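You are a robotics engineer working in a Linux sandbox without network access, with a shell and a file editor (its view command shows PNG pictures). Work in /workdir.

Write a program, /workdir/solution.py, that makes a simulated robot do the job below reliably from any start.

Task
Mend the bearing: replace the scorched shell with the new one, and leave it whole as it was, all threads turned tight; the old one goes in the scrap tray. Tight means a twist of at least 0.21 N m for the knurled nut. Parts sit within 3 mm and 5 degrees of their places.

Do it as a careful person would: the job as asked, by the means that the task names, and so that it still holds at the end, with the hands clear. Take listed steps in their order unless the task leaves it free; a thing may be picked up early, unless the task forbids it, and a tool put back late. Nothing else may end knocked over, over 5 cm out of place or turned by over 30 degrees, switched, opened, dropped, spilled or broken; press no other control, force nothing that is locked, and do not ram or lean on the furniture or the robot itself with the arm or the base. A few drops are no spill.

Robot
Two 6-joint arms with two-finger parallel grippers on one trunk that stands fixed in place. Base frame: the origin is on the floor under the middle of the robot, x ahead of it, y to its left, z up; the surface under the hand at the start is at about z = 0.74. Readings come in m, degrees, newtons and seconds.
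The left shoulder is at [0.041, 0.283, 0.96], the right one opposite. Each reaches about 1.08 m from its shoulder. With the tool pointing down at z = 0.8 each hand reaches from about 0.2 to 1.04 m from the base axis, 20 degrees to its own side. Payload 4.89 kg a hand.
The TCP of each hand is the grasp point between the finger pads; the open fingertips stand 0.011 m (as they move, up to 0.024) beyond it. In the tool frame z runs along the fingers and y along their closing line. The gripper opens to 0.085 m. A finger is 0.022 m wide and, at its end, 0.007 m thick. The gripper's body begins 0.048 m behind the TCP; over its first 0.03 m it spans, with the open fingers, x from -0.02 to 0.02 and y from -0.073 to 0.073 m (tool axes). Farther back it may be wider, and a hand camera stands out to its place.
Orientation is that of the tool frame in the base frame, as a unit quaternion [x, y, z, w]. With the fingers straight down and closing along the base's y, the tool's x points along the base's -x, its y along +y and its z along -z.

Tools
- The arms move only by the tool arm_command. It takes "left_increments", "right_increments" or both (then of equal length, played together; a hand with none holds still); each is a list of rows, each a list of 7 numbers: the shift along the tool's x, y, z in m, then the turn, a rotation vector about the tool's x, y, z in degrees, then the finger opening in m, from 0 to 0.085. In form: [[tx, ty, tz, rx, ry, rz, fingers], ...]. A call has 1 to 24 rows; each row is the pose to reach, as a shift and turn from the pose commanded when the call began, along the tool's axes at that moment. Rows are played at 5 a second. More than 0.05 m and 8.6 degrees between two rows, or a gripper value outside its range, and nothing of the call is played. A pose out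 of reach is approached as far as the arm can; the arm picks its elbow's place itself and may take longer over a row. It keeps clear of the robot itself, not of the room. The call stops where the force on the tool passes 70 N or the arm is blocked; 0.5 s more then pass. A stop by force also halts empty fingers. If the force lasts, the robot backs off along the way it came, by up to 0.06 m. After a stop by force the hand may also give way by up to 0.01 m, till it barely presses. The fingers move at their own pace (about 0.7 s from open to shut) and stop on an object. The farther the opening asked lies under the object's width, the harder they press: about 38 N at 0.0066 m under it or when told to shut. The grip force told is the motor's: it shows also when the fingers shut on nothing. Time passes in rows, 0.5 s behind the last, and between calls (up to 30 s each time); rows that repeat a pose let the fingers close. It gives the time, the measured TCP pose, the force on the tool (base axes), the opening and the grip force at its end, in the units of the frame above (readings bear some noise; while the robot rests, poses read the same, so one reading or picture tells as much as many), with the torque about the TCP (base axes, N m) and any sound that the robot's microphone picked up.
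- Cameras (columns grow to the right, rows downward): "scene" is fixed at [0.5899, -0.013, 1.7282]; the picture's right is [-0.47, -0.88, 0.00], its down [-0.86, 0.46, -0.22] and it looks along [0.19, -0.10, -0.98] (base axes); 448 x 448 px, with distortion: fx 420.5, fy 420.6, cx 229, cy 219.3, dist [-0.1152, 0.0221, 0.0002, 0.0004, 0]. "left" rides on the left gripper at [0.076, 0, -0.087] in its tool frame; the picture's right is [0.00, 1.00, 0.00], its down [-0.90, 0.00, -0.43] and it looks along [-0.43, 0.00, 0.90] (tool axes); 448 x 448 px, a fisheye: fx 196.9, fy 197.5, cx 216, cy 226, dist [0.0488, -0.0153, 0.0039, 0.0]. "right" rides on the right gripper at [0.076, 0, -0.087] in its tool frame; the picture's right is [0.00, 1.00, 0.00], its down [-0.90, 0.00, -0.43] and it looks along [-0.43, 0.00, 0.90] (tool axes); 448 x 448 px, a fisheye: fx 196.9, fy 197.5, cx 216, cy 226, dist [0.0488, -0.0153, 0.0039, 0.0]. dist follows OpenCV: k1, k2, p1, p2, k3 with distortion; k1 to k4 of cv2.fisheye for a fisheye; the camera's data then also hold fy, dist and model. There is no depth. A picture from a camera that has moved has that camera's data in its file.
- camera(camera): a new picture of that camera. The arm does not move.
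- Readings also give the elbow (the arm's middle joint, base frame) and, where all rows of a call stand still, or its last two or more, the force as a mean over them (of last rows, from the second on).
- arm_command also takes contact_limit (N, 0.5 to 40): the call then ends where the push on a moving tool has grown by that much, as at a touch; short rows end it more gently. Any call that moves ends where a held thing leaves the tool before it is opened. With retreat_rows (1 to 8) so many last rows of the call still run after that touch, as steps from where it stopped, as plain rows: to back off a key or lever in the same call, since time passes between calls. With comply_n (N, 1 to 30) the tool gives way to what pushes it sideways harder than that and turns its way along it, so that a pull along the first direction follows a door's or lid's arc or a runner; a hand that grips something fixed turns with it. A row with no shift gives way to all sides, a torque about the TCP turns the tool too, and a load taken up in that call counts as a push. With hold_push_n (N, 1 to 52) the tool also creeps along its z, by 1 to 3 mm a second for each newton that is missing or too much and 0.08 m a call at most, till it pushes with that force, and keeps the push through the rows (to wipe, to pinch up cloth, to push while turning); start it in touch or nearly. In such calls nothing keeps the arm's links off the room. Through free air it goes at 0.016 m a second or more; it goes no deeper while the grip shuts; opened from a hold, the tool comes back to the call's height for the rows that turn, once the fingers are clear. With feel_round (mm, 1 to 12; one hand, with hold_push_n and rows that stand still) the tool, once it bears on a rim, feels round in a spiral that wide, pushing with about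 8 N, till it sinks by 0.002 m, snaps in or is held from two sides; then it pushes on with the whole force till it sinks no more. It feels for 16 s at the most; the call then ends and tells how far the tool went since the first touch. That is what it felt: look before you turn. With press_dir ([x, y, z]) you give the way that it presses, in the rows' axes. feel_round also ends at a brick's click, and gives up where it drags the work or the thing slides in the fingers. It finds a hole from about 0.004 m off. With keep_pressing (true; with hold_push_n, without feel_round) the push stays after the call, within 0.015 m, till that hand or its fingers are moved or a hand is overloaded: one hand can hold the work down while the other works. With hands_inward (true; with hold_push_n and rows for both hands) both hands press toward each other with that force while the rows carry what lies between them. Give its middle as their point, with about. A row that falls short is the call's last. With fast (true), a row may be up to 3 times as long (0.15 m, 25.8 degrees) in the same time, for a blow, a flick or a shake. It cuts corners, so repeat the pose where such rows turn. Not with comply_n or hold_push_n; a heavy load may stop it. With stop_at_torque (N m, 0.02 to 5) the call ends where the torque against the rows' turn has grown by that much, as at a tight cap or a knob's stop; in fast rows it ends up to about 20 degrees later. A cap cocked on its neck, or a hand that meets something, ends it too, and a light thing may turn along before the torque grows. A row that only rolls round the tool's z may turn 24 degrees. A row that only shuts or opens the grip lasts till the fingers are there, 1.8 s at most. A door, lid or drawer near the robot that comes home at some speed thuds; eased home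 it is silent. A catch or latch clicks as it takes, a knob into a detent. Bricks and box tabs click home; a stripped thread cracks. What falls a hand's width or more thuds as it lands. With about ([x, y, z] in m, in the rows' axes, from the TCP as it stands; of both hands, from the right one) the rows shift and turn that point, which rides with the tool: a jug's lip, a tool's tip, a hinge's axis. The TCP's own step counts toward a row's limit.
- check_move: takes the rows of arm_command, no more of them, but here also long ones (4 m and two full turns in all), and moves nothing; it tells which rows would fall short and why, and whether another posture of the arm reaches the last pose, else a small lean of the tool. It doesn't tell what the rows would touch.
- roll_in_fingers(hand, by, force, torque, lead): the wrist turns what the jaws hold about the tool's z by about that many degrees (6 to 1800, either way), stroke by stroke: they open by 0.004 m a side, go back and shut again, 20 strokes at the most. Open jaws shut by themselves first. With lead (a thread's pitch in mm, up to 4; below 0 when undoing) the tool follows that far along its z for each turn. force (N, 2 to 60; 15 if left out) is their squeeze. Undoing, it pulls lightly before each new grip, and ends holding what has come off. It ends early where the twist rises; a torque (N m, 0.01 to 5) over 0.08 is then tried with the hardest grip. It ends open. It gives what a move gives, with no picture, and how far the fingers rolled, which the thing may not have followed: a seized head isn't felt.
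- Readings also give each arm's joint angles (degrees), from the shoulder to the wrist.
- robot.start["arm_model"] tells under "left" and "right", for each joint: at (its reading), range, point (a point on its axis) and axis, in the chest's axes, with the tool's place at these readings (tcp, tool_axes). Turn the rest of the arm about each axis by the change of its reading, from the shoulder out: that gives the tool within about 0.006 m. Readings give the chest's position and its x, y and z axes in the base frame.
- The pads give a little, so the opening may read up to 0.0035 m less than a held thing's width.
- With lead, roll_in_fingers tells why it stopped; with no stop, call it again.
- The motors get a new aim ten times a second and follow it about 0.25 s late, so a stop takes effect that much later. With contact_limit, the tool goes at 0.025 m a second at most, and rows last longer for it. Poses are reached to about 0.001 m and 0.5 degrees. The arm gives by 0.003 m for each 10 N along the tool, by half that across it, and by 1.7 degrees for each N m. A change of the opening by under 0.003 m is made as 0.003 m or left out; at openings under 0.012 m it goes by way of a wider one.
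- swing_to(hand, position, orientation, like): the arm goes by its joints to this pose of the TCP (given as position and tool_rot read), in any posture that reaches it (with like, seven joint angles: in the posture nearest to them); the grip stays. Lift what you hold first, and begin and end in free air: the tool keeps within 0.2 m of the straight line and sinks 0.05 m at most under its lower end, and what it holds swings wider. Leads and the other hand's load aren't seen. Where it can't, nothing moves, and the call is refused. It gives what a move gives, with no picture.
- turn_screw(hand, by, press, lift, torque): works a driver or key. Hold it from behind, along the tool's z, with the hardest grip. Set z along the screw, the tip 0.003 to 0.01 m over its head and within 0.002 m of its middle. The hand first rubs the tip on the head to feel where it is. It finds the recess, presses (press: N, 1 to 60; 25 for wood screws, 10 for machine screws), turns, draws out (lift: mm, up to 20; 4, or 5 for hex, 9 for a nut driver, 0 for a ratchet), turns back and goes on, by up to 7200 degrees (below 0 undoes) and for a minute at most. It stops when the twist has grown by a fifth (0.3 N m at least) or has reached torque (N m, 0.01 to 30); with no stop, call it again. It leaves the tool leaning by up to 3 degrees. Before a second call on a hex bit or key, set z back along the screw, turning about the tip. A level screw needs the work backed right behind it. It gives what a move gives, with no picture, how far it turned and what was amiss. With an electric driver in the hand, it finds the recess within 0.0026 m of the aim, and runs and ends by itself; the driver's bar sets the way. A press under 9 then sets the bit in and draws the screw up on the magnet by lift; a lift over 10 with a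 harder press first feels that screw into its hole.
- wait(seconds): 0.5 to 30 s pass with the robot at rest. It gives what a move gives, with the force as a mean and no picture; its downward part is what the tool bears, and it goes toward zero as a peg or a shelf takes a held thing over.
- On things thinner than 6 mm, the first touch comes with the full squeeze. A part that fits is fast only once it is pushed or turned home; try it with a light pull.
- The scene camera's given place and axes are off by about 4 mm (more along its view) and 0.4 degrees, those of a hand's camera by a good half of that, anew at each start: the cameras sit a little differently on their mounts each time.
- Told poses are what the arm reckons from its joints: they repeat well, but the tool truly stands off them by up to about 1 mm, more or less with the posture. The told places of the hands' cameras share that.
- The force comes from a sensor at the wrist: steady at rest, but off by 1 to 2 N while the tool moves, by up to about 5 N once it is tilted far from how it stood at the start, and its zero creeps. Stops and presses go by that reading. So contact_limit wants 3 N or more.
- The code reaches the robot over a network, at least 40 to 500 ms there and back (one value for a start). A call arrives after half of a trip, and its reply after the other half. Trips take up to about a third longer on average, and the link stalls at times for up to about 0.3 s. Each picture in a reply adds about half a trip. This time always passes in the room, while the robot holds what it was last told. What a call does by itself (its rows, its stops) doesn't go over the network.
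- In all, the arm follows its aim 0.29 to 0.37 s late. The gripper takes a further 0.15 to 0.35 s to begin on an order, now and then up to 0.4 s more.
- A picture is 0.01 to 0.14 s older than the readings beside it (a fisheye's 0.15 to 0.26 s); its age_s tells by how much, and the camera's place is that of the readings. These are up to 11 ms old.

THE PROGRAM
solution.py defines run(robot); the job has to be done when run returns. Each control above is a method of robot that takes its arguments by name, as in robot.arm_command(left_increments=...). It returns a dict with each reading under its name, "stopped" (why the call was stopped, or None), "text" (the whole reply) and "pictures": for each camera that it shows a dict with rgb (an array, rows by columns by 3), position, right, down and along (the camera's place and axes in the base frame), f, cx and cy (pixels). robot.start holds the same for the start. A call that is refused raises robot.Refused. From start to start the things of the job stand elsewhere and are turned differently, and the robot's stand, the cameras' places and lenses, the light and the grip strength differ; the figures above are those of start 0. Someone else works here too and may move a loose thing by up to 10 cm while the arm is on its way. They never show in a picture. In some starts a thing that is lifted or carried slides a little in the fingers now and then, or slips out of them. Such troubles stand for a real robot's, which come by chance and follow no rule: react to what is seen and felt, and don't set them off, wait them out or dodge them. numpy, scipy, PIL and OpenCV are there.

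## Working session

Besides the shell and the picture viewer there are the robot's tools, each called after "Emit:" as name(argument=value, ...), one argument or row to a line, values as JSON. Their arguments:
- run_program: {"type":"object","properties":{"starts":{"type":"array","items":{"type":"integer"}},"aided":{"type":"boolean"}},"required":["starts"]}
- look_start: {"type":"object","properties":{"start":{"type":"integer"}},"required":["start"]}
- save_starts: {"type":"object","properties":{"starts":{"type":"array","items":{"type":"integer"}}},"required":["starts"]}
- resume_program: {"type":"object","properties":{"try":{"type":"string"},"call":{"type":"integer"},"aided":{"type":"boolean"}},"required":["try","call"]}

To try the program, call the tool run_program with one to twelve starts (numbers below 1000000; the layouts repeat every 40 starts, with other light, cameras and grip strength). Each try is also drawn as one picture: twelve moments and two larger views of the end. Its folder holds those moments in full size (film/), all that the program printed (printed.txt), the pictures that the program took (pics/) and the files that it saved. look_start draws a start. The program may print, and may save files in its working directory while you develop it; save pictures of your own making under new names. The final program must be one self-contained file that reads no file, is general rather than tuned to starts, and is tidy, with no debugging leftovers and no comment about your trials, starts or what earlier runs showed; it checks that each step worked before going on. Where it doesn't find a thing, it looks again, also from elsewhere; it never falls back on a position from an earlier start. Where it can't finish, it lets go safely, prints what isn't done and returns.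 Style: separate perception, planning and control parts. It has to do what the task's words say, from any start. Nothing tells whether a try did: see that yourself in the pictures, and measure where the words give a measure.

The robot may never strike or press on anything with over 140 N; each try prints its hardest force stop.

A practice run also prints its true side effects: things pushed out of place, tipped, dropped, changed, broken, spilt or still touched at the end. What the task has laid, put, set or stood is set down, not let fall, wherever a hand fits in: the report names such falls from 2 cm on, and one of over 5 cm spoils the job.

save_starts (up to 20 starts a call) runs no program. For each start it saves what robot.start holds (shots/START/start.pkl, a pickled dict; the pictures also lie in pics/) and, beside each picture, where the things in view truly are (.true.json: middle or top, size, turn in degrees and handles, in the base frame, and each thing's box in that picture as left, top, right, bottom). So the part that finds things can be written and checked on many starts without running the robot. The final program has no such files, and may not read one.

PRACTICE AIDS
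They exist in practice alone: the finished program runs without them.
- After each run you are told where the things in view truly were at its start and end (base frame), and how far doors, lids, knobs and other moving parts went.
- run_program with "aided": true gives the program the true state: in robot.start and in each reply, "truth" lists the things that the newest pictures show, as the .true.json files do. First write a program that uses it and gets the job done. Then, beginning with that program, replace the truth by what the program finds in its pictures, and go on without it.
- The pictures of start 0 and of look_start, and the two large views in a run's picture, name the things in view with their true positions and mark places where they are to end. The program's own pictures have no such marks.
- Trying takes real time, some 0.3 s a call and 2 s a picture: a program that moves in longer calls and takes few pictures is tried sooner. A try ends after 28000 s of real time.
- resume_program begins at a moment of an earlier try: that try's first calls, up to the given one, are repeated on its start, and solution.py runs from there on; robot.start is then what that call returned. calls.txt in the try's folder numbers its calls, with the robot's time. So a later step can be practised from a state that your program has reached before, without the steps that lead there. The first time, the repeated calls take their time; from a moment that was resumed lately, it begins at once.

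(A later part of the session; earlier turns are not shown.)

```bash
cd /workdir; wc -l src/*.py; cat src/00_head.py src/10_geom.py src/20_models.py src/25_kinds.py
```

```text
   16 src/00_head.py
  245 src/10_geom.py
  102 src/20_models.py
  106 src/25_kinds.py
  262 src/30_fit.py
  244 src/35_find.py
  281 src/40_plan.py
  305 src/50_control.py
  392 src/60_job.py
 1953 total
"""Mend a split bearing: nuts off, cap off, swap the upper shell, cap on, nuts on and tight.

Lengths are in metres and angles in degrees unless a name says otherwise. A pose is a 4 x 4 matrix.
The file has five parts: geometry, part models, perception, planning and control; the job follows them.
"""
from collections import namedtuple
from itertools import islice, product

import cv2
import numpy as np
from scipy import ndimage
from scipy.spatial import ConvexHull
from scipy.spatial.transform import Rotation

MM = 0.001


# ======================================================================================================
# Geometry
# ======================================================================================================

def pose(position=(0, 0, 0), rotation=None):
    result = np.eye(4)
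    result[:3, 3] = position
    if rotation is not None:
        result[:3, :3] = rotation
    return result


def shift(x=0.0, y=0.0, z=0.0):
    return pose((x, y, z))


def turn(axis, degrees):
    """A turn about 'x', 'y', 'z' or about a vector."""
    vector = np.eye(3)['xyz'.index(axis)] if isinstance(axis, str) else unit(axis)
    return pose(rotation=Rotation.from_rotvec(vector * np.radians(degrees)).as_matrix())


def small_motion(step):
    """The pose for three shifts (m) followed by a rotation vector (rad)."""
    return pose(step[:3], Rotation.from_rotvec(step[3:]).as_matrix())


def motion_of(frame):
    """The inverse of small_motion."""
    return np.r_[frame[:3, 3], Rotation.from_matrix(frame[:3, :3]).as_rotvec()]


def inverse(frame):
    return pose(-frame[:3, :3].T @ frame[:3, 3], frame[:3, :3].T)


def carry(frame, points):
    return np.asarray(points, float) @ frame[:3, :3].T + frame[:3, 3]


def unit(vector):
    vector = np.asarray(vector, float)
    return vector / np.maximum(np.linalg.norm(vector, axis=-1, keepdims=True), 1e-12)


def wrap(degrees, period=360.0):
    return (degrees + period / 2) % period - period / 2


def heading(frame):
    """The direction of a frame's x axis, seen from above."""
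    return np.degrees(np.arctan2(frame[1, 0], frame[0, 0]))


def lean(frame):
    """The angle between a frame's z axis and straight up."""
    return np.degrees(np.arccos(np.clip(frame[2, 2], -1, 1)))


def angle_between(first, second):
    return np.degrees(np.linalg.norm(motion_of(inverse(first) @ second)[3:]))


def roll_between(first, second):
    """The part of the turn from one pose to another that goes round their own z."""
    change = first[..., :3, :3].swapaxes(-1, -2) @ second[..., :3, :3]
    return np.degrees(np.arctan2(change[..., 1, 0] - change[..., 0, 1], change[..., 0, 0] + change[..., 1, 1]))


def distance(first, second):
    return np.linalg.norm(first[:3, 3] - second[:3, 3])


def gap(first, second):
    """The distance between points, seen from above."""
    return np.linalg.norm(np.subtract(first, second)[..., :2], axis=-1)


def lifted(frame, height):
    return shift(z=height) @ frame


def at_height(frame, height):
    return lifted(frame, height - frame[2, 3])


def distances_to_line(points, start, end):
    """How far points lie from the line between two others, seen from above."""
    offsets, line = points[:, :2] - start[:2], end[:2] - start[:2]
    shares = np.clip(offsets @ line / max(line @ line, 1e-12), 0, 1)
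    return np.linalg.norm(offsets - shares[:, None] * line, axis=1)


def box_clearance(boxes, points):
    """The least distance from any of the boxes (n x 3 x 2) to any of the points; below zero inside a box."""
    beyond = np.maximum(boxes[:, :, 0] - points[:, None], points[:, None] - boxes[:, :, 1])
    distances = np.linalg.norm(np.maximum(beyond, 0), axis=2) + np.minimum(beyond.max(2, initial=-1), 0)
    return distances.min(initial=1.0)


def convex_hull(points):
    return points[ConvexHull(points).vertices]


def circle(radius, centre=(0, 0), start=0, end=360, sides=24):
    """Corners of a round outline or of an arc of it, anticlockwise if end > start."""
    whole = abs(end - start) == 360
    count = sides if whole else max(2, round(sides * abs(end - start) / 360)) + 1
    angles = np.radians(np.linspace(start, end, count, endpoint=not whole))
    return [(centre[0] + radius * np.cos(a), centre[1] + radius * np.sin(a)) for a in angles]


def rounded_box(half_x, half_y, radius=0.0):
    if not radius:
        return [(half_x, half_y), (-half_x, half_y), (-half_x, -half_y), (half_x, -half_y)]
    signs = ((1, 1), (-1, 1), (-1, -1), (1, -1))
    return [corner for k, (sx, sy) in enumerate(signs)
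            for corner in circle(radius, (sx * (half_x - radius), sy * (half_y - radius)), 90 * k, 90 * k + 90, 16)]


class Prism:
    """An outline (mm; anticlockwise, holes clockwise) drawn out along z, or an x-z outline along y."""

    def __init__(self, loops, low, high, colour, along='z'):
        self.loops = [np.array(loop, float) * MM for loop in loops]
        self.colour = colour
        self.axes = np.eye(3) if along == 'z' else np.array([[1.0, 0, 0], [0, 0, -1], [0, 1, 0]])
        self.low, self.high = (low * MM, high * MM) if along == 'z' else (-high * MM, -low * MM)
        self.starts = np.vstack(self.loops)
        self.sides = np.vstack([np.roll(loop, -1, 0) - loop for loop in self.loops])
        box_low, box_high = np.r_[self.starts.min(0), self.low], np.r_[self.starts.max(0), self.high]
        self.middle, self.radius = (box_low + box_high) / 2, np.linalg.norm(box_high - box_low) / 2
        self.corners = np.array([(*(start + share * side), level) for start, side in zip(self.starts, self.sides)
                                 for share in (0, 0.5) for level in (self.low, self.high)]) @ self.axes.T

    def _in_outline(self, points):
        rise = points[:, 1, None] - self.starts[:, 1]
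        crosses = (rise >= 0) != (rise >= self.sides[:, 1])
        slope = self.sides[:, 0] / np.where(np.abs(self.sides[:, 1]) < 1e-12, 1e-12, self.sides[:, 1])
        return (crosses & (points[:, 0, None] < self.starts[:, 0] + rise * slope)).sum(1) % 2 == 1

    def contains(self, points):
        local = points @ self.axes
        inside = (local[:, 2] > self.low) & (local[:, 2] < self.high)
        inside[inside] = self._in_outline(local[inside])
        return inside

    def first_hit(self, eye, directions):
        """How far each unit ray from the eye goes before it meets the prism."""
        eye, directions = eye @ self.axes, directions @ self.axes
        result = np.full(len(directions), np.inf)
        near = np.linalg.norm(np.cross(directions, self.middle - eye), axis=1) < self.radius
        rays = directions[near]
        reach = np.full(len(rays), np.inf)
        with np.errstate(divide='ignore', invalid='ignore'):
            for level in (self.low, self.high):
                t = np.nan_to_num((level - eye[2]) / rays[:, 2], nan=-1, posinf=-1, neginf=-1)
                reach = np.where((t > 0) & self._in_outline(eye[:2] + t[:, None] * rays[:, :2]),
                                 np.minimum(reach, t), reach)
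            offset = self.starts - eye[:2]
            cross = rays[:, 0, None] * self.sides[:, 1] - rays[:, 1, None] * self.sides[:, 0]
            t = (offset[:, 0] * self.sides[:, 1] - offset[:, 1] * self.sides[:, 0]) / cross
            share = (offset[:, 0] * rays[:, 1, None] - offset[:, 1] * rays[:, 0, None]) / cross
            level = eye[2] + t * rays[:, 2, None]
            wall = (t > 0) & (share >= 0) & (share <= 1) & (level > self.low) & (level < self.high)
        result[near] = np.minimum(reach, np.where(wall, t, np.inf).min(1, initial=np.inf))
        return result

    def edges(self, spacing):
        """Rows of: a point on an edge, its direction, the two faces' normals, and whether it is a crease."""
        rows, up = [], np.array([0, 0, 1.0])
        for loop in self.loops:
            sides = np.c_[np.roll(loop, -1, 0) - loop, np.zeros(len(loop))]
            normals = np.cross(unit(sides), up)
            for k, (corner, side, normal) in enumerate(zip(loop, sides, normals)):
                for share in _spread(np.linalg.norm(side), spacing):
                    for level, face in ((self.low, -up), (self.high, up)):
                        rows.append([np.r_[corner, level] + share * side, unit(side), normal, face, [1, 0, 0]])
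                crease = normal @ normals[k - 1] < 0.85
                for share in _spread(self.high - self.low, spacing):
                    point = np.r_[corner, self.low + share * (self.high - self.low)]
                    rows.append([point, up, normal, normals[k - 1], [crease, 0, 0]])
        rows = np.array(rows, float)
        return np.c_[(rows[:, :4] @ self.axes.T).reshape(-1, 12), rows[:, 4, 0]]

    def surface(self, spacing):
        """Rows of: a point on the surface and its normal."""
        low, high = self.starts.min(0), self.starts.max(0)
        grid = np.array([(low[0] + a * (high[0] - low[0]), low[1] + b * (high[1] - low[1]))
                         for a in _spread(high[0] - low[0], spacing) for b in _spread(high[1] - low[1], spacing)])
        rows = [[(*point, level), (0, 0, face)] for point in grid[self._in_outline(grid)]
                for level, face in ((self.low, -1), (self.high, 1))]
        lengths = np.linalg.norm(self.sides, axis=1)
        ends = np.cumsum(lengths)
        for way in _spread(ends[-1], spacing) * ends[-1]:
            k = np.searchsorted(ends, way)
            side = self.sides[k] / lengths[k]
            point = self.starts[k] + side * (way - ends[k] + lengths[k])
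            rows += [[(*point, self.low + share * (self.high - self.low)), (side[1], -side[0], 0)]
                     for share in _spread(self.high - self.low, spacing)]
        return (np.array(rows, float) @ self.axes.T).reshape(-1, 6)


def _spread(length, spacing):
    count = max(1, round(length / spacing))
    return (np.arange(count) + 0.5) / count


class Shape:
    """A rigid thing made of prisms, with sample points on its edges and on its faces."""

    def __init__(self, prisms, spacing=2 * MM):
        self.prisms = prisms
        edges = np.vstack([prism.edges(spacing) for prism in prisms])
        self.edges = edges[self._stands_out(edges)]
        faces = [prism.surface(2 * spacing) for prism in prisms]
        colours = np.concatenate([[prism.colour] * len(rows) for prism, rows in zip(prisms, faces)])
        faces = np.vstack(faces)
        outside = ~self.contains(faces[:, :3] + 0.2 * MM * faces[:, 3:])
        self.points, self.normals, self.colours = faces[outside, :3], faces[outside, 3:], colours[outside]
        self.outline = self.edges[:, :3]
        self.hull = convex_hull(self.outline)
        self.middle = (self.outline.min(0) + self.outline.max(0)) / 2
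        self.radius = np.linalg.norm(self.outline - self.middle, axis=1).max()

    def _stands_out(self, edges):
        """Leaves out edges that are buried in the shape or lie in one of its flat faces."""
        first = edges[:, 6:9]
        second = np.cross(edges[:, 3:6], first)
        angles = np.radians(np.arange(12) * 30 + 14)
        filled = sum(self.contains(edges[:, :3] + 0.3 * MM * (np.cos(a) * first + np.sin(a) * second)).astype(int)
                     for a in angles)
        return (filled < 12) & ((filled != 6) | (edges[:, 12] == 0))

    def contains(self, points):
        return np.any([prism.contains(points) for prism in self.prisms], axis=0)

    def first_hit(self, place, eye, directions):
        local_eye, local_directions = carry(inverse(place), eye), directions @ place[:3, :3]
        return np.min([prism.first_hit(local_eye, local_directions) for prism in self.prisms], axis=0)

    def lowest(self, place):
        return carry(place, self.hull)[:, 2].min()



# ======================================================================================================
# Models of the gripper and the parts (mm; the bearing's frame lies in the middle of the shaft, with
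# x along the cap, y along the shaft and z up; every loose part has its origin in the middle of its foot)
# ======================================================================================================

NOMINAL_TABLE = 0.74
SHAFT_HEIGHT = 46 * MM
STUD_OFFSET = 42 * MM
STUD_TOP = 40.3 * MM
CAP_TOP = 30 * MM
THREAD_START = 37.5 * MM
THREAD_PITCH = 1.25 * MM
NUT_HEIGHT = 17 * MM
TRAY_FLOOR = 4 * MM
FULL_OPENING = 0.085
CAMERA_PLACE = np.array([0.076, 0.0, -0.087, 1.0])
DOWN = pose(rotation=np.diag([-1.0, 1.0, -1.0]))


def tip_reach(opening):
    """How far the fingertips stand beyond the TCP at this opening."""
    return float(np.interp(opening, [0.0, 0.028, 0.035, 0.045, 0.060, 0.085],
                           [0.0238, 0.0234, 0.0230, 0.0217, 0.0189, 0.0107]))


class Gripper:
    """The room that the gripper takes between two openings, as boxes in the tool frame."""

    def __init__(self, narrowest, widest=None):
        widest = narrowest if widest is None else widest
        inner, outer = narrowest / 2 / MM, widest / 2 / MM
        tip, base = tip_reach(narrowest) / MM, tip_reach(widest) / MM
        finger = [(-11, 11, inner, outer + 7.5, base - 8, tip), (-11.5, 11.5, inner, outer + 15, base - 34, tip - 7),
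                  (-19, 19, min(inner, 8), outer + 29, base - 58, tip - 34)]
        body = [(-20, 20, -min(73, outer + 52), min(73, outer + 52), -95, -48), (-45, 45, -45, 45, -240, -82),
                (-68, -40, -22, 22, -145, -82), (40, 106, -22, 22, -130, -76)]
        mirrored = [(x0, x1, -y1, -y0, z0, z1) for x0, x1, y0, y1, z0, z1 in finger]
        self.boxes = np.array(finger + mirrored + body).reshape(-1, 3, 2) * MM
        self.corners = np.array([corner for box in self.boxes for corner in product(*box)])

    def clearance(self, tool, points):
        """The least distance from the gripper to any of the points; below zero if one lies inside it."""
        return box_clearance(self.boxes, carry(inverse(tool), points))

    def first_hit(self, place, eye, directions):
        """As for a shape, for rays from the hand's own camera, whose box is the last one."""
        eye, directions = carry(inverse(place), eye), directions @ place[:3, :3]
        spans = (self.boxes[:-1] - eye[:, None]) / np.where(directions == 0, 1e-12, directions)[:, None, :, None]
        enter, leave = spans.min(3).max(2), spans.max(3).min(2)
        return np.where((enter < leave) & (enter > 0), enter, np.inf).min(1)


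def arch(half, top, chamfer):
    return [(half, 0), (half, top - chamfer), (half - chamfer, top), (chamfer - half, top),
            (-half, top - chamfer), (-half, 0)]


def hole(radius, centre=(0, 0)):
    return circle(radius, centre, 360, 0, 12)


def shell_prisms(colour, way_up=1):
    def section(outline):
        return [[(way_up * x, way_up * z) for x, z in outline + circle(15.2, start=180, end=0)]]

    flange = section(arch(24.8, 28.5, 6.8))
    return [Prism(flange, 18.9, 22.3, colour, 'y'), Prism(flange, -22.3, -18.9, colour, 'y'),
            Prism(section(arch(20, 20.8, 7.9)), -18.9, 18.9, colour, 'y')]


def housing_prisms():
    prisms = [Prism([rounded_box(80, 30, 8.5)], -46, -34, 'blue'), Prism([rounded_box(55.7, 17.9)], -34, 0, 'blue'),
              Prism([circle(15.2, sides=32)], -24.5, 24.5, 'steel', 'y'), *shell_prisms('bronze', -1)[:2]]
    for side in (-1, 1):
        prisms += [Prism([circle(18, sides=32)], *sorted((side * 24.5, side * 60.6)), 'steel', 'y'),
                   Prism([circle(8.4, (side * 68.7, 0), sides=12)], -34, -30, 'dark'),
                   Prism([circle(3.65, (side * 42, 0), sides=12)], 0, 38.1, 'steel'),
                   Prism([circle(2.9, (side * 42, 0), sides=12)], 38.1, 40.3, 'steel')]
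    return prisms


def cap_prisms():
    bridge = [(28.8, 0), (28.8, 30), (-28.8, 30), (-28.8, 0)] + arch(20.6, 21.6, 8.5)[::-1]
    wing = [(28.8, 13.8), (28.8, -13.8)] + circle(13.8, (42, 0), -90, 90), hole(4.8, (42, 0))
    return [Prism([bridge], -17.4, 17.4, 'blue', 'y'), Prism([circle(5.8, sides=12)], 30, 45, 'brass'),
            *(Prism([[(side * x, side * y) for x, y in loop] for loop in wing], 0, 30, 'blue') for side in (-1, 1))]


def nut_prisms(x=0, foot=0):
    return [Prism([circle(radius, (x, 0), sides=sides), hole(4.7, (x, 0))], foot + low, foot + high, 'steel')
            for radius, sides, low, high in ((8.7, 24, 0, 5), (13.75, 32, 5, 17))]


def tray_prisms():
    outline = rounded_box(65, 60, 10)
    return [Prism([outline], 0, 4, 'red'), Prism([outline, rounded_box(62, 57, 7)[::-1]], 4, 32, 'red')]


def board_prisms():
    return [Prism([rounded_box(45, 45, 5)], 0, 14, 'wood')]


PAD_HALF_WIDTH = 11 * MM
Grasp = namedtuple('Grasp', 'tool width opening gripper cost')
Grasp.__doc__ = """The tool's pose in a part's frame, the width gripped, the opening to come in with, the room
that the gripper takes meanwhile, and a cost that grows as the hold gets poorer."""


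def strip(start, end, count=13):
    return np.linspace(start, end, count)


def grasps_across(shape, closing, width, contacts, pitches, depths, sideways=(0,), cost=0.0):
    """Grasps that close along one axis of a part on the contact points given (mm, in the plane between the
    pads). Pitch 0 comes from above, or else from the side; depth is how far the fingertips pass the middle
    of the contacts."""
    closing, contacts = unit(closing), np.asarray(contacts, float) * MM
    width, opening = width * MM, width * MM + 13 * MM
    gripper, grasps = Gripper(width + 2 * MM, opening), []
    for pitch, depth, aside, flip in product(pitches, depths, sideways, (1, -1)):
        inward = turn(closing, pitch)[:3, :3] @ ((0, -1.0, 0) if closing[2] else (0, 0, -1.0))
        across = np.cross(closing, inward)
        tips = contacts.mean(0) + (depth * inward + aside * across) * MM
        tool = pose(tips - tip_reach(width) * inward, np.c_[flip * across, flip * closing, inward])
        on_pad = contacts[((contacts - tips) @ inward < 0) & (np.abs((contacts - tips) @ across) < PAD_HALF_WIDTH)]
        purchase = np.linalg.norm(np.ptp(on_pad, axis=0)) if len(on_pad) else 0.0
        if purchase > 6 * MM and gripper.clearance(tool, shape.outline) > 0.5 * MM:
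            grasps.append(Grasp(tool, width, opening, gripper, cost + 10 * MM / purchase + abs(aside) / 20))
    return grasps


def shell_grasps(shape):
    flange = [(x, 0, z) for x in range(-24, 25, 3) for z in range(1, 29, 3)
              if np.hypot(x, z) > 15.2 and abs(x) + z < 46]
    over_shaft = [(x, 0, z) for x in (-8, 0, 8) for z in (20, 22, 28)]
    others = grasps_across(shape, (0, 1, 0), 44.9, flange, range(0, 360, 15), (-4, 2, 8), (-8, 0, 8), 0.3)
    others += grasps_across(shape, (1, 0, 0), 40.0, [(0, y, z) for y in (-9, 9) for z in (1, 5, 12)], (0, 180), [2.5],
                            cost=0.6)
    for end in (-20.6, 20.6):
        others += grasps_across(shape, (1, 0, 0), 49.6, strip((0, end, 0), (0, end, 21)), range(0, 360, 15),
                                (0, 6), (-6, 0, 6), 1.0)
    return grasps_across(shape, (0, 1, 0), 44.9, over_shaft, [0], [3.5]), others


def cap_grasps(shape):
    oiler = strip((0, 0, 31), (0, 0, 45))
    face = [(x, 0, z) for x in range(-27, 28, 3) for z in range(1, 30, 3) if abs(x) > 21 or z > 22]
    others = grasps_across(shape, (0, 1, 0), 34.8, face, range(0, 360, 15), (2, 8), cost=1.5)
    others += grasps_across(shape, (1, 0, 0), 12.9, oiler, (-50, -45, -40, 40, 45, 50), (1, 2.5), (-5, -3, 3, 5), cost=1.5)
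    for side, pitch in ((1, 0), (-1, 180)):
        crown = [(x, side * y, 25.8) for x in (-9, 9) for y in (8, 17)]
        others += grasps_across(shape, (0, 0, 1), 8.4, crown, [pitch], [4.6], cost=1.5)
    return (grasps_across(shape, (1, 0, 0), 12.9, oiler, [0], [6])
            + grasps_across(shape, (0, 1, 0), 12.9, oiler, [0], [6], cost=1.0), others)


def nut_grasps(shape):
    def all_round(*how):
        grasps = grasps_across(shape, (0, 1, 0), 28.0, strip((0, 0, 5), (0, 0, 17)), *how)
        return [grasp._replace(tool=way @ grasp.tool) for way in [turn('z', angle) for angle in range(0, 180, 15)]
                for grasp in grasps]

    return all_round([0], [7.5]), all_round(range(0, 360, 15), (0.7, 3, 6), (-5.5, -3, 0, 3, 5.5), 0.5)


class Kind:
    """A kind of thing: its shape, telling colour and symmetry about z, the score of a clear sighting, the
    ways it can rest, the grasps that suit its seat on the bearing, and all its grasps."""

    def __init__(self, prisms, colour, period, clear_score, spacing, other_rests=(), grasps=lambda shape: ([], [])):
        self.shape = Shape(prisms, spacing * MM)
        self.colour, self.period, self.clear_score = colour, period, clear_score
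        self.rests = [self.grounded(way) for way in (np.eye(4), *other_rests)]
        self.seating, others = grasps(self.shape)
        self.grasps = self.seating + others
        self.hull = convex_hull(self.shape.points[self.shape.colours == colour])
        self.turns = np.array([turn('z', angle) for angle in range(0, 360, period)])

    def grounded(self, way):
        """The thing turned this way, with its middle over the origin and its lowest point on z = 0."""
        middle = carry(way, self.shape.middle)
        return shift(-middle[0], -middle[1], -self.shape.lowest(way)) @ way

    def twins(self, place):
        """The poses that look the same as this one."""
        return place @ self.turns

    def alike(self, place, other):
        """Whether two poses differ by no more than a fit can make up for."""
        return (distance(place, other) < 12 * MM
                and np.einsum('kij,ij->k', self.twins(place)[:, :3, :3], other[:3, :3]).max() > 2.87)

    def twin_like(self, place, other):
        return min(self.twins(place), key=lambda twin: angle_between(twin, other))


SHELL_RESTS = turn('y', 90), turn('x', 90), turn('x', 180)
HOUSING = Kind(housing_prisms(), 'blue', 180, 0.6, 2.5)
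NEW_SHELL = Kind(shell_prisms('bronze'), 'bronze', 180, 0.68, 2, SHELL_RESTS, shell_grasps)
OLD_SHELL = Kind(shell_prisms('scorched'), 'scorched', 180, 0.6, 2, SHELL_RESTS, shell_grasps)
CAP = Kind(cap_prisms(), 'blue', 180, 0.68, 2, [turn('x', 90), turn('x', 128.5)], cap_grasps)
NUT = Kind(nut_prisms(), 'steel', 15, 0.7, 1.5, [turn('y', 44), turn('y', 90), turn('y', 180)], nut_grasps)
TRAY = Kind(tray_prisms(), 'red', 180, 0.5, 4)
BOARD = Kind(board_prisms(), 'wood', 90, 0.4, 4)
BEARING = Kind(housing_prisms() + shell_prisms('scorched') + cap_prisms()
               + nut_prisms(-42, 30) + nut_prisms(42, 30), 'blue', 180, 0.55, 2.5)
```

```bash
cd /workdir; cat src/30_fit.py src/35_find.py
```

```text
# ======================================================================================================
# Perception: pictures, and fitting part models to their edges
# ======================================================================================================

FINE_REACHES = (5, 3, 2, 1.5)


class Estimate:
    """A pose under estimation, and how far it may stray from its first value along and about its own axes."""

    def __init__(self, value, mm=0.0, degrees=0.0):
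        self.prior, self.value = value.copy(), value.copy()
        self.spread = np.r_[np.broadcast_to(mm, 3) * MM, np.radians(np.broadcast_to(degrees, 3))]

    @property
    def free(self):
        return self.spread.any()

    def restart(self):
        self.value = self.prior.copy()


class Body:
    """A shape that sits at an offset from an estimated pose."""

    def __init__(self, shape, estimate, offset=np.eye(4)):
        self.shape, self.offset = shape, offset
        self.estimate = estimate if isinstance(estimate, Estimate) else Estimate(estimate)

    @property
    def place(self):
        return self.estimate.value @ self.offset


def disc(radius):
    size = 2 * int(round(radius)) + 1
    return cv2.getStructuringElement(cv2.MORPH_ELLIPSE, (size, size))


def log_colours(image):
    """Redness, yellowness and brightness; differences in these hardly depend on a camera's gain or cast."""
    red, green, blue = np.moveaxis(np.log(image + 8.0), 2, 0)
    return np.dstack([red - green, green - blue, green])


def table_tint(rgb):
    """The colour of the wooden table: the warmest of the large, mildly coloured areas of a wide view."""
    colours = log_colours(cv2.GaussianBlur(np.asarray(rgb, np.float32), (0, 0), 0.8)).reshape(-1, 3)
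    colours = colours[(np.abs(colours[:, 0] - colours[:, 1]) < 0.22) & (np.abs(colours[:, 2] - 4.7) < 0.7)]
    warmth, levels = colours[:, 0] + colours[:, 1], np.arange(-0.4, 1.1, 0.02)
    counts = ndimage.gaussian_filter1d(np.histogram(warmth, levels)[0].astype(float), 1.2)
    peaks = (counts == ndimage.maximum_filter1d(counts, 5)) & (counts > 0.08 * counts.max())
    return np.median(colours[np.abs(warmth - levels[:-1][peaks][-1] - 0.01) < 0.04], axis=0)


def colour_masks(image, tint):
    """The pixels that have each of the colours which tell the things apart."""
    redness, yellowness, brightness = np.moveaxis(log_colours(image) - tint, 2, 0)
    plain = (np.abs(redness) < 0.04) & (np.abs(yellowness) < 0.04) & (np.abs(brightness) < 0.5)
    brightness = brightness - (np.median(brightness[plain]) if plain.sum() > 1000 else 0.0)
    warmth, skew = redness + yellowness, redness - yellowness
    blue = (redness < -0.3) & (yellowness < -0.33)
    return {'table': (np.abs(warmth + 0.01) < 0.15) & (np.abs(skew) < 0.12) & (brightness > -0.9) & (brightness < 0.27),
            'wood': (warmth > -0.12) & (warmth < 0.25) & (skew < 0.03) & (brightness >= 0.27),
            'bronze': (yellowness > 0.2) & ((redness > 0.06) | (image[..., 0] > 240)) & (skew < 0),
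            'red': (redness > 0.3) & (yellowness < 0.5 * redness),
            'blue': blue,
            'steel': (warmth <= -0.15) & ~blue & (brightness > -0.7),
            'scorched': (brightness < -0.55) & (warmth > -0.22) & (redness < 0.3) & (yellowness < 0.2)}


class View:
    """A picture with its lens, its camera's place (corrected by the mount's estimate) and what blocks it."""

    def __init__(self, picture, tint, mount, blockers=()):
        self.image = cv2.GaussianBlur(np.asarray(picture['rgb'], np.float32), (0, 0), 0.6)
        self.masks = colour_masks(self.image, tint)
        axes = Rotation.from_matrix(np.c_[picture['right'], picture['down'], picture['along']]).as_matrix()
        self.told = pose(picture['position'], axes)
        self.mount, self.blockers = mount, list(blockers)
        self.focal = np.array([picture['f'], picture.get('fy', picture['f'])], float)
        self.centre = np.array([picture['cx'], picture['cy']], float)
        self.fisheye = picture.get('model') == 'fisheye'
        self.dist = np.r_[np.asarray(picture.get('dist', ()), float), np.zeros(5)][:5]
        self.size = np.array(self.image.shape[1::-1])
        self.hidden = self._hidden_pixels()

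    def _hidden_pixels(self):
        columns, rows = np.meshgrid(*(np.arange(1.5, length, 4) for length in self.size))
        pixels = np.c_[columns.ravel(), rows.ravel()]
        hidden = ~self.covers(pixels, 0)
        rays = self.rays(pixels[~hidden])
        hits = [body.shape.first_hit(body.place, self.eye, rays) for body in self.blockers]
        hidden[~hidden] = np.isfinite(np.min(hits + [np.full(len(rays), np.inf)], axis=0))
        return cv2.resize(hidden.reshape(rows.shape).astype(np.uint8), tuple(self.size), interpolation=0) > 0

    @property
    def frame(self):
        return self.told @ self.mount.value

    @property
    def eye(self):
        return self.frame[:3, 3]

    def pixels_of(self, local):
        """Pixels of points that are given in the camera's own axes."""
        k = self.dist
        if self.fisheye:
            radial = np.maximum(np.hypot(local[:, 0], local[:, 1]), 1e-9)
            angle = np.arctan2(radial, local[:, 2])
            bent = angle * (1 + angle ** 2 * (k[0] + angle ** 2 * (k[1] + angle ** 2 * (k[2] + angle ** 2 * k[3]))))
            flat = local[:, :2] * (bent / radial)[:, None]
        else:
            x, y = np.clip(local[:, :2] / np.maximum(local[:, 2:], 1e-6), -1.1, 1.1).T
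            r2 = x * x + y * y
            gain = 1 + r2 * (k[0] + r2 * (k[1] + r2 * k[4]))
            flat = np.c_[x * gain + 2 * k[2] * x * y + k[3] * (r2 + 2 * x * x),
                         y * gain + 2 * k[3] * x * y + k[2] * (r2 + 2 * y * y)]
        return flat * self.focal + self.centre

    def project(self, points):
        return self.pixels_of(carry(inverse(self.frame), points))

    def rays(self, pixels):
        """Unit directions, in the base frame, of the rays through these pixels."""
        pixels = np.asarray(pixels, float).reshape(-1, 1, 2)
        matrix = np.array([[self.focal[0], 0, self.centre[0]], [0, self.focal[1], self.centre[1]], [0, 0, 1]])
        flat = (cv2.fisheye.undistortPoints(pixels, matrix, self.dist[:4]) if self.fisheye
                else cv2.undistortPoints(pixels, matrix, self.dist)).reshape(-1, 2)
        return unit(np.c_[flat, np.ones(len(flat))]) @ self.frame[:3, :3].T

    def on_level(self, pixels, height):
        """Where the rays through these pixels meet a level plane."""
        rays = self.rays(pixels)
        return self.eye + rays * ((height - self.eye[2]) / np.minimum(rays[:, 2], -0.05))[:, None]

    def covers(self, pixels, margin=3):
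        inside = np.all((pixels >= margin) & (pixels < self.size - 1 - margin), axis=1)
        if self.fisheye:
            inside &= np.linalg.norm(pixels - self.centre, axis=1) < self.size.min() / 2 - 4 - margin
        return inside

    def sample(self, pixels):
        """The picture's colours at an array of pixels (... x 2)."""
        flat = pixels.reshape(-1, 2).astype(np.float32)
        padded = np.vstack([flat, np.zeros((1024 - len(flat) % 1024, 2), np.float32)]).reshape(-1, 1024, 2)
        values = cv2.remap(self.image, padded, None, cv2.INTER_LINEAR, borderMode=cv2.BORDER_REPLICATE)
        return values.reshape(-1, 3)[:len(flat)].reshape(*pixels.shape[:-1], 3)

    def shows(self, mask, points):
        """For each point, whether it lies in the picture on a pixel of the mask."""
        pixels = self.project(points)
        columns, rows = np.clip(np.round(pixels), 0, self.size - 1).astype(int).T
        return mask[rows, columns] & self.covers(pixels, 0) & ((points - self.eye) @ self.frame[:3, 2] > 0)

    def scale(self, point):
        """Pixels for each metre at a point."""
        return self.focal[0] / np.linalg.norm(point - self.eye)

    def silhouette(self, bodies, colour=None, margin=2):
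        """A mask of the bodies, or of where they show a colour; higher pieces cover lower ones."""
        mask = np.zeros(self.hidden.shape, np.uint8)
        pieces = [(carry(body.place, prism.corners), prism.colour) for body in bodies for prism in body.shape.prisms]
        for corners, own_colour in sorted(pieces, key=lambda piece: piece[0][:, 2].max()):
            if ((corners - self.eye) @ self.frame[:3, 2]).min() > 0:
                outline = cv2.convexHull(np.round(self.project(corners)).astype(np.int32))
                cv2.fillConvexPoly(mask, outline, int(colour in (None, own_colour)))
        return cv2.dilate(mask, disc(margin)) > 0

    def sees(self, points, bodies=()):
        """Which points lie in the picture with nothing in front of them."""
        seen = self.covers(self.project(points))
        if seen.any():
            offsets = points[seen] - self.eye
            distances = np.linalg.norm(offsets, axis=1)
            free = np.ones(len(offsets), bool)
            for body in [*bodies, *self.blockers]:
                hits = body.shape.first_hit(body.place, self.eye, offsets / distances[:, None])
                free &= hits > distances - 0.3 * MM
            seen[seen] = free
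        return seen

    def visible_edges(self, body, bodies):
        """Indices of the body's edge samples that should show as edges in this picture."""
        edges, place = body.shape.edges, body.place
        sight = edges[:, :3] - carry(inverse(place), self.eye)
        first, second = (sight * edges[:, 6:9]).sum(1) < 0, (sight * edges[:, 9:12]).sum(1) < 0
        end_on = np.abs((unit(sight) * edges[:, 3:6]).sum(1)) > 0.96
        chosen = np.nonzero(np.where(edges[:, 12] > 0, first | second, first != second) & ~end_on)[0]
        outward = unit(edges[chosen, 6:9] + edges[chosen, 9:12])
        return chosen[self.sees(carry(place, edges[chosen, :3] + 0.15 * MM * outward), bodies)]


class EdgeMatch:
    """For the visible edge samples of one body in one view: the picture's edge found next to each."""

    STEP = 0.5
    CLEAR_EDGE = 8.0

    def __init__(self, view, body, bodies, reach):
        self.view, self.body = view, body
        self.chosen = view.visible_edges(body, bodies)
        edges = body.shape.edges[self.chosen]
        self.points = carry(body.offset, edges[:, :3])
        pixels = view.project(carry(body.place, edges[:, :3]))
        along = unit(view.project(carry(body.place, edges[:, :3] + 0.1 * MM * edges[:, 3:6])) - pixels)
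        self.across = np.c_[-along[:, 1], along[:, 0]]
        steps = np.arange(-reach - 2 * self.STEP, reach + 2.1 * self.STEP, self.STEP)
        line = pixels[:, None] + steps[:, None] * self.across[:, None]
        profile = sum(view.sample(line + side * along[:, None]) for side in (-1, 0, 1)) / 3
        slope = np.linalg.norm(profile[:, 2:] - profile[:, :-2], axis=2) / (2 * self.STEP)
        before, here, after, steps = slope[:, :-2], slope[:, 1:-1], slope[:, 2:], steps[2:-2]
        appeal = np.sqrt(here) * np.exp(-0.5 * (steps / (0.6 * reach)) ** 2) * ((here >= before) & (here > after))
        rows, best = np.arange(len(pixels)), appeal.argmax(1)
        before, here, after = before[rows, best], here[rows, best], after[rows, best]
        fine = np.clip(0.5 * (after - before) / np.maximum(2 * here - before - after, 1e-6), -0.5, 0.5)
        self.found = pixels + (steps[best] + fine * self.STEP)[:, None] * self.across
        self.strength = np.clip((here - 2.0) / self.CLEAR_EDGE, 0, 1) * (appeal[rows, best] > 0)

    def linearised(self):
        """The misses in pixels, and how they change with small motions of the body and of the camera."""
        body_to_camera = inverse(self.view.frame) @ self.body.estimate.value
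        local = carry(body_to_camera, self.points)
        pixels = self.view.pixels_of(local)
        slope = np.stack([((self.view.pixels_of(local + 1e-5 * axis) - pixels) * self.across).sum(1) / 1e-5
                          for axis in np.eye(3)], axis=1)
        own = slope @ body_to_camera[:3, :3]
        misses = ((pixels - self.found) * self.across).sum(1)
        return misses, np.c_[own, np.cross(self.points, own)], -np.c_[slope, np.cross(local, slope)]

    def agreement(self):
        """For each sample, 1 where a clear edge lies right on it, down to 0 where there is none."""
        return self.strength * np.exp(-0.5 * (self.linearised()[0] / 0.7) ** 2)


def fit_edges(views, bodies, reaches=FINE_REACHES, scenery=()):
    """Moves the free estimates of the bodies and of the cameras' mounts till the models' edges lie on
    those of the pictures. Gives the share of the models' edges that the pictures bear out."""
    unknowns = [e for e in dict.fromkeys([b.estimate for b in bodies] + [v.mount for v in views]) if e.free]
    spread = np.maximum(np.concatenate([e.spread for e in unknowns] + [[]]), 1e-8)
    matches = []
    for reach in reaches:
        matches = [EdgeMatch(view, body, [*bodies, *scenery], reach) for view in views for body in bodies]
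        for _ in range(3 if unknowns else 0):
            strayed = np.concatenate([motion_of(inverse(e.prior) @ e.value) for e in unknowns])
            normal, pull = np.eye(len(spread)), -strayed / spread
            for match in matches:
                misses, by_body, by_camera = match.linearised()
                slopes = np.zeros((len(misses), len(spread)))
                for estimate, block in ((match.body.estimate, by_body), (match.view.mount, by_camera)):
                    if estimate.free:
                        column = 6 * unknowns.index(estimate)
                        slopes[:, column:column + 6] = block * spread[column:column + 6]
                weights = match.strength / (1 + (misses / (0.35 * reach)) ** 2) / (0.5 + 0.1 * reach ** 2)
                normal += slopes.T @ (slopes * weights[:, None])
                pull -= slopes.T @ (misses * weights)
            for estimate, step in zip(unknowns, (np.linalg.solve(normal, pull) * spread).reshape(-1, 6)):
                estimate.value = estimate.value @ small_motion(step)
    borne_out = np.concatenate([match.agreement() for match in matches])
    return borne_out.sum() / max(len(borne_out), 20)



# ======================================================================================================
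# Perception: finding things, and the bare parts of the table
# ======================================================================================================

Sighting = namedtuple('Sighting', 'place score freedom', defaults=[None])
Sighting.__doc__ = 'A pose, how well the pictures bear it out, and the freedom (mm, degrees) that its fit had.'
Patch = namedtuple('Patch', 'centre extents on_table')
Patch.__doc__ = 'A patch of one colour: its middle pixel, how far it extends in each direction, and its surroundings.'
DIRECTIONS = np.array(circle(1.0, sides=16))
LEVEL_FREEDOM, FULL_FREEDOM, SEAT_FREEDOM = ((8, 8, 0), (0, 0, 15)), (8, 15), ((0.7, 0.7, 3), 1)
BOARD_HEIGHT = 14 * MM
FAINT_COLLAR = 1.28  # An upturned nut's collar is steel on steel, so that its edge never shows in full.


def unexplained_colour(view, kind, known, scale):
    """A mask of where a kind's colour shows outside the known bodies, without specks and small holes."""
    mask = view.masks[kind.colour] & ~view.hidden & ~view.silhouette(known, kind.colour)
    mask = cv2.morphologyEx(mask.astype(np.uint8), cv2.MORPH_OPEN, disc(max(1, 2.2 * MM * scale)))
    mask = cv2.morphologyEx(mask, cv2.MORPH_CLOSE, disc(0.07 * kind.shape.radius * scale))
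    gaps = ndimage.label(mask == 0)[0]
    return mask | (np.bincount(gaps.ravel()) < (16 * MM * scale) ** 2)[gaps]


def find_patches(view, kind, known, table):
    """Patches of a kind's colour and about its size, which none of the known bodies accounts for. Larger areas
    are slimmed down step by step, which frees a thing that touches something of its own colour."""
    scale = view.focal[0] / max(view.eye[2] - table, 0.1)
    mask, explained = unexplained_colour(view, kind, known, scale), view.hidden | view.silhouette(known)
    patches = []
    for slimming in np.round(np.array([0, 5, 9]) * MM * scale):
        for contour in cv2.findContours(cv2.erode(mask, disc(slimming)), cv2.RETR_LIST, cv2.CHAIN_APPROX_SIMPLE)[0]:
            centre, radius = cv2.minEnclosingCircle(contour)
            expected = kind.shape.radius * view.scale(view.on_level(centre, table)[0])
            if cv2.contourArea(contour, True) <= 0 and 0.35 * expected < radius + slimming < 1.7 * expected:
                inside = cv2.dilate(cv2.fillConvexPoly(np.zeros_like(mask), cv2.convexHull(contour), 1), disc(slimming))
                ring = (cv2.dilate(inside, disc(3 + 0.15 * expected)) > cv2.dilate(inside, disc(2))) & ~explained
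                on_table = ((view.masks['table'] | view.masks['wood'])[ring].sum() + 10) / (ring.sum() + 10)
                extents = (contour[:, 0] @ DIRECTIONS.T).max(0) + slimming + 0.5
                patches.append(Patch(np.array(centre), extents, on_table))
                mask[inside > 0] = 0
    return patches


def match_outline(view, kind, patch, ways, levels):
    """Poses, each a way of lying on one of the levels, ranked by how well their outline matches a patch's."""
    ways = np.array([lifted(way, level) for level in levels for way in ways])
    middles = ways[:, :3, :3] @ kind.shape.middle + ways[:, :3, 3]
    hulls = (kind.hull - kind.shape.middle) @ ways[:, :3, :3].transpose(0, 2, 1)
    pixels = np.tile(patch.centre, (len(ways), 1))
    for _ in range(2):
        centres = view.on_level(pixels, middles[:, 2])
        outlines = view.project((hulls + centres[:, None]).reshape(-1, 3)).reshape(len(ways), -1, 2)
        gaps = patch.extents - (outlines @ DIRECTIONS.T).max(1)
        steps = gaps @ DIRECTIONS * 2 / len(DIRECTIONS)
        pixels = pixels + steps
    misfits = np.abs(gaps - steps @ DIRECTIONS.T).mean(1) / patch.extents.mean()
    ways[:, :3, 3] += view.on_level(pixels, middles[:, 2]) - middles
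    return [Sighting(ways[k], max(0.0, 1 - 3 * misfits[k])) for k in np.argsort(misfits)]


def varied(kind, guesses, count):
    """The first few guesses that differ from one another."""
    chosen = []
    for guess in guesses:
        if not any(kind.alike(guess.place, other.place) for other in chosen):
            chosen.append(guess)
        if len(chosen) == count:
            break
    return chosen


def ways_of_lying(kind, how):
    """Poses on z = 0: 'upright', on any other of its faces ('toppled'), 'leaning', or 'anyhow'."""
    turns = [turn('z', angle) for angle in range(0, 360, 15)]
    own = turns[:kind.period // 15]
    if how == 'upright':
        return [way @ kind.rests[0] for way in own]
    if how == 'toppled':
        return [way @ rest for rest in kind.rests[1:] for way in turns]
    tilts = (20,) if how == 'leaning' else (45, 75, 105, 135, 160)
    return [kind.grounded(towards @ turn('y', tilt) @ way) for tilt in tilts for towards in turns[::2]
            for way in own[::1 if how == 'leaning' else 2]]


def colour_agreement(view, kind, place, known):
    """The share of a thing's visible upper faces that has their colours in the picture."""
    shape = kind.shape
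    normals = shape.normals @ place[:3, :3].T
    points = carry(place, shape.points) + 0.3 * MM * normals
    seen = (normals[:, 2] > 0.3) & ((unit(view.eye - points) * normals).sum(1) > 0.2)
    seen[seen] = view.sees(points[seen], [Body(shape, place), *known])
    groups = [(colour, points[seen & (shape.colours == colour)]) for colour in view.masks]
    return np.mean([view.shows(view.masks[colour], group).sum() / max(len(group), 8) for colour, group in groups
                    if colour == kind.colour or len(group) > 0.2 * seen.sum()])


def refine(kind, place, views, known, freedom, reaches=FINE_REACHES, pivot=None):
    """Fits a pose to pictures, with this freedom along and about the axes of a pivot (else of its middle).
    The score tells how well the pictures' edges and colours bear the pose out."""
    pivot = pose(carry(place, kind.shape.middle)) if pivot is None else pivot
    body = Body(kind.shape, Estimate(pivot, *freedom), inverse(pivot) @ place)
    for view in views:
        view.mount.restart()
    edges = fit_edges(views, [body], reaches, known)
    colour = np.mean([colour_agreement(view, kind, body.place, known) for view in views])
    return Sighting(body.place, edges * min(1.0, 0.3 + colour), freedom)


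def plausibility(kind, place, view, known, table):
    """Near 1 for a pose in the open; less if it sinks into the table or into known things, or hides behind them."""
    shape = kind.shape
    points = carry(place, shape.points - 1.5 * MM * shape.normals)[::1 + len(shape.points) // 200]
    ranges = np.linalg.norm(points - view.eye, axis=1)
    buried, hidden = np.zeros((2, len(points)), bool)
    for body in known:
        buried |= body.shape.contains(carry(inverse(body.place), points))
        hidden |= body.shape.first_hit(body.place, view.eye, unit(points - view.eye)) < ranges
    sunk = max(0.0, table - shape.lowest(place) - 2 * MM)
    return np.exp(-sunk / (15 * MM) - max(0.0, buried.mean() - 0.05) / 0.15) * min(1.0, 1.4 - hidden.mean())


def judge(kind, place, views, known, table, freedom):
    """Refines the pose of a thing at rest, and weighs its score by how likely a thing is to lie like that."""
    reaches = FINE_REACHES if kind.grasps else (9, 7, *FINE_REACHES)
    place, score, _ = refine(kind, place, views, known, freedom, reaches)
    score *= plausibility(kind, place, views[-1], known, table) * (0.93 if freedom is FULL_FREEDOM else 1.0)
    if kind is NUT and lean(place) > 150:
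        score *= FAINT_COLLAR
    return Sighting(place, score, freedom)


def best_first(sightings):
    return sorted(sightings, key=lambda sighting: -sighting.score)


def rough_sightings(view, kind, known, table):
    """Where things of a kind seem to stand in a wide view, the likeliest first."""
    sightings = []
    for patch in find_patches(view, kind, known, table):
        best = match_outline(view, kind, patch, ways_of_lying(kind, 'upright'), [table])[0]
        steepness = -unit(best.place[:3, 3] - view.eye)[2]
        if patch.on_table > 0.3 and steepness > 0.35:
            colour = colour_agreement(view, kind, best.place, known)
            sightings.append(Sighting(best.place, (0.2 + best.score) * (0.2 + colour) * min(1.0, 0.3 + patch.on_table)))
    return best_first(sightings)


def levels_under(view, patch, known, table):
    """The heights on which a loose thing that shows as this patch may lie."""
    ray = view.rays(patch.centre)
    reach = min([body.shape.first_hit(body.place, view.eye, ray)[0] for body in known], default=np.inf)
    behind = max(table, view.eye[2] + ray[0, 2] * reach)
    return [behind] + [level for level in (table, table + BOARD_HEIGHT) if abs(level - behind) > 6 * MM]


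def find_poses(kind, view, known, table, near, radius):
    """Poses, however they lie, for a thing that shows close to a point; the best first."""
    def off(patch):
        return gap(view.on_level(patch.centre, near[2])[0], near)

    patches = sorted(find_patches(view, kind, known, table), key=off)
    patches = [patch for patch in patches if patch.on_table > 0.2 and off(patch) < radius][:3]
    rounds = [(('upright', 5), ('toppled', 16)), (('leaning', 12), ('anyhow', 20))] if kind.grasps else [[('upright', 3)]]
    sightings = []
    for stages in rounds:
        for (how, count), patch in product(stages, patches):
            under = levels_under(view, patch, known, table) if kind.grasps else [table]
            for guess in varied(kind, match_outline(view, kind, patch, ways_of_lying(kind, how), under), count):
                flat = how in ('upright', 'toppled') and kind.shape.lowest(guess.place) < table + BOARD_HEIGHT + MM
                sightings.append(judge(kind, guess.place, [view], known, table, LEVEL_FREEDOM if flat else FULL_FREEDOM))
        if any(sighting.score > kind.clear_score for sighting in sightings):
            break
    return best_first(sightings)


def fit_held(kind, tool, place, view, known):
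    """Fits a thing between the fingers: first as it was gripped, then as it may have slid or turned there."""
    pads, spin = tool @ shift(z=15 * MM), 3.0 if kind is CAP else 0.5
    firm, loose = ((1.5, 0.3, 0.7), (0.3, 0.5, spin)), ((4, 0.3, 4), (1.5, 10, 2 * spin))
    gripped = refine(kind, place, [view], known, firm, FINE_REACHES, pads)
    if gripped.score > kind.clear_score:
        return gripped
    slides = [pads @ shift(x, 0, z) @ turn('y', angle) @ inverse(pads)
              for x, z, angle in product((0, -4 * MM, 4 * MM), (0, 5 * MM), (0, -12, 12))]
    others = [refine(kind, slide @ place, [view], known, loose, (6, 4, 3, 2, 1.5), pads) for slide in slides]
    others = [other for other in others if distance(pads, other.place @ inverse(place) @ pads) < 11 * MM]
    if kind is NUT:
        others.append(refine(kind, place @ shift(z=NUT_HEIGHT) @ turn('x', 180), [view], known, firm, pivot=pads))
    return max([gripped, *(other._replace(score=other.score - 0.04) for other in others)], key=lambda fit: fit.score)


class TableMap:
    """Which parts of the table have been seen bare, and what unknown things may stand on the rest."""

    CELL = 5 * MM
    CORNER = np.array([0.0, -0.9])
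    SLOPE, TALLEST, NEARBY = 2.0, 0.28, 0.08

    def __init__(self):
        self.evidence = np.zeros((280, 360))
        self.centres = self.CORNER + self.CELL * (np.indices(self.evidence.shape).reshape(2, -1).T + 0.5)
        self.clutter = self.clutter_nearby = self.inland = np.zeros(self.evidence.shape)

    def add(self, view, known, table):
        """Weighs a picture in; near views count for more than far ones, and new ones for more than old."""
        points = np.c_[self.centres, np.full(len(self.centres), table)]
        offsets = points - view.eye
        distances = np.linalg.norm(offsets, axis=1)
        in_view = (-offsets[:, 2] > 0.45 * distances) & view.shows(~view.hidden, points)
        explained = in_view & view.shows(view.silhouette(known, None, 3), points)
        self.evidence.ravel()[explained] = np.maximum(self.evidence.ravel()[explained], 0)
        seen = in_view & ~explained
        votes = np.where(view.shows(view.masks['table'], points[seen]), 1, -1) * (view.focal[0] / distances[seen]) ** 2
        old = self.evidence.ravel()[seen]
        self.evidence.ravel()[seen] = old * (1 - 0.6 * np.minimum(1, np.abs(votes) / (np.abs(old) + 1))) + votes
        bare = cv2.morphologyEx((self.evidence > 0).astype(np.uint8), cv2.MORPH_OPEN, disc(3))
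        pieces = ndimage.label(cv2.dilate(bare | self.footprints(known), disc(4)))[0] * bare
        if pieces.any():
            largest = bare * (pieces == 1 + np.bincount(pieces.ravel())[1:].argmax())
            top = cv2.fillConvexPoly(np.zeros_like(bare), cv2.convexHull(cv2.findNonZero(largest)), 1)
            self.inland = self.CELL * ndimage.distance_transform_edt(top)
            covered = ndimage.binary_fill_holes(self.evidence < 0) & (largest == 0) & (self.evidence != 0)
            covered = cv2.morphologyEx(covered.astype(np.uint8), cv2.MORPH_OPEN, disc(2))
            depth = self.CELL * ndimage.distance_transform_edt(covered)
            self.clutter = np.minimum(self.SLOPE * depth, self.TALLEST) * (self.inland > 0.02)
            self.clutter_nearby = cv2.dilate(self.clutter.astype(np.float32), disc(self.NEARBY / self.CELL))

    def at(self, layer, points):
        cells = np.clip(((points[..., :2] - self.CORNER) / self.CELL).astype(int), 0, np.array(layer.shape) - 1)
        return layer[cells[..., 0], cells[..., 1]]

    def footprints(self, bodies):
        mask = np.zeros(self.evidence.shape, np.uint8)
        for body in bodies:
            cells = (carry(body.place, body.shape.hull)[:, 1::-1] - self.CORNER[::-1]) / self.CELL
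            cv2.fillConvexPoly(mask, cv2.convexHull(cells.astype(np.int32)), 1)
        return mask

    def room(self, bodies):
        """For each cell, how far it lies from the bodies and from all that is not bare table."""
        taken = cv2.morphologyEx((self.evidence <= 0).astype(np.uint8), cv2.MORPH_OPEN, np.ones((2, 2), np.uint8))
        return self.CELL * ndimage.distance_transform_edt(((taken | self.footprints(bodies)) == 0) & (self.inland > 0))
```

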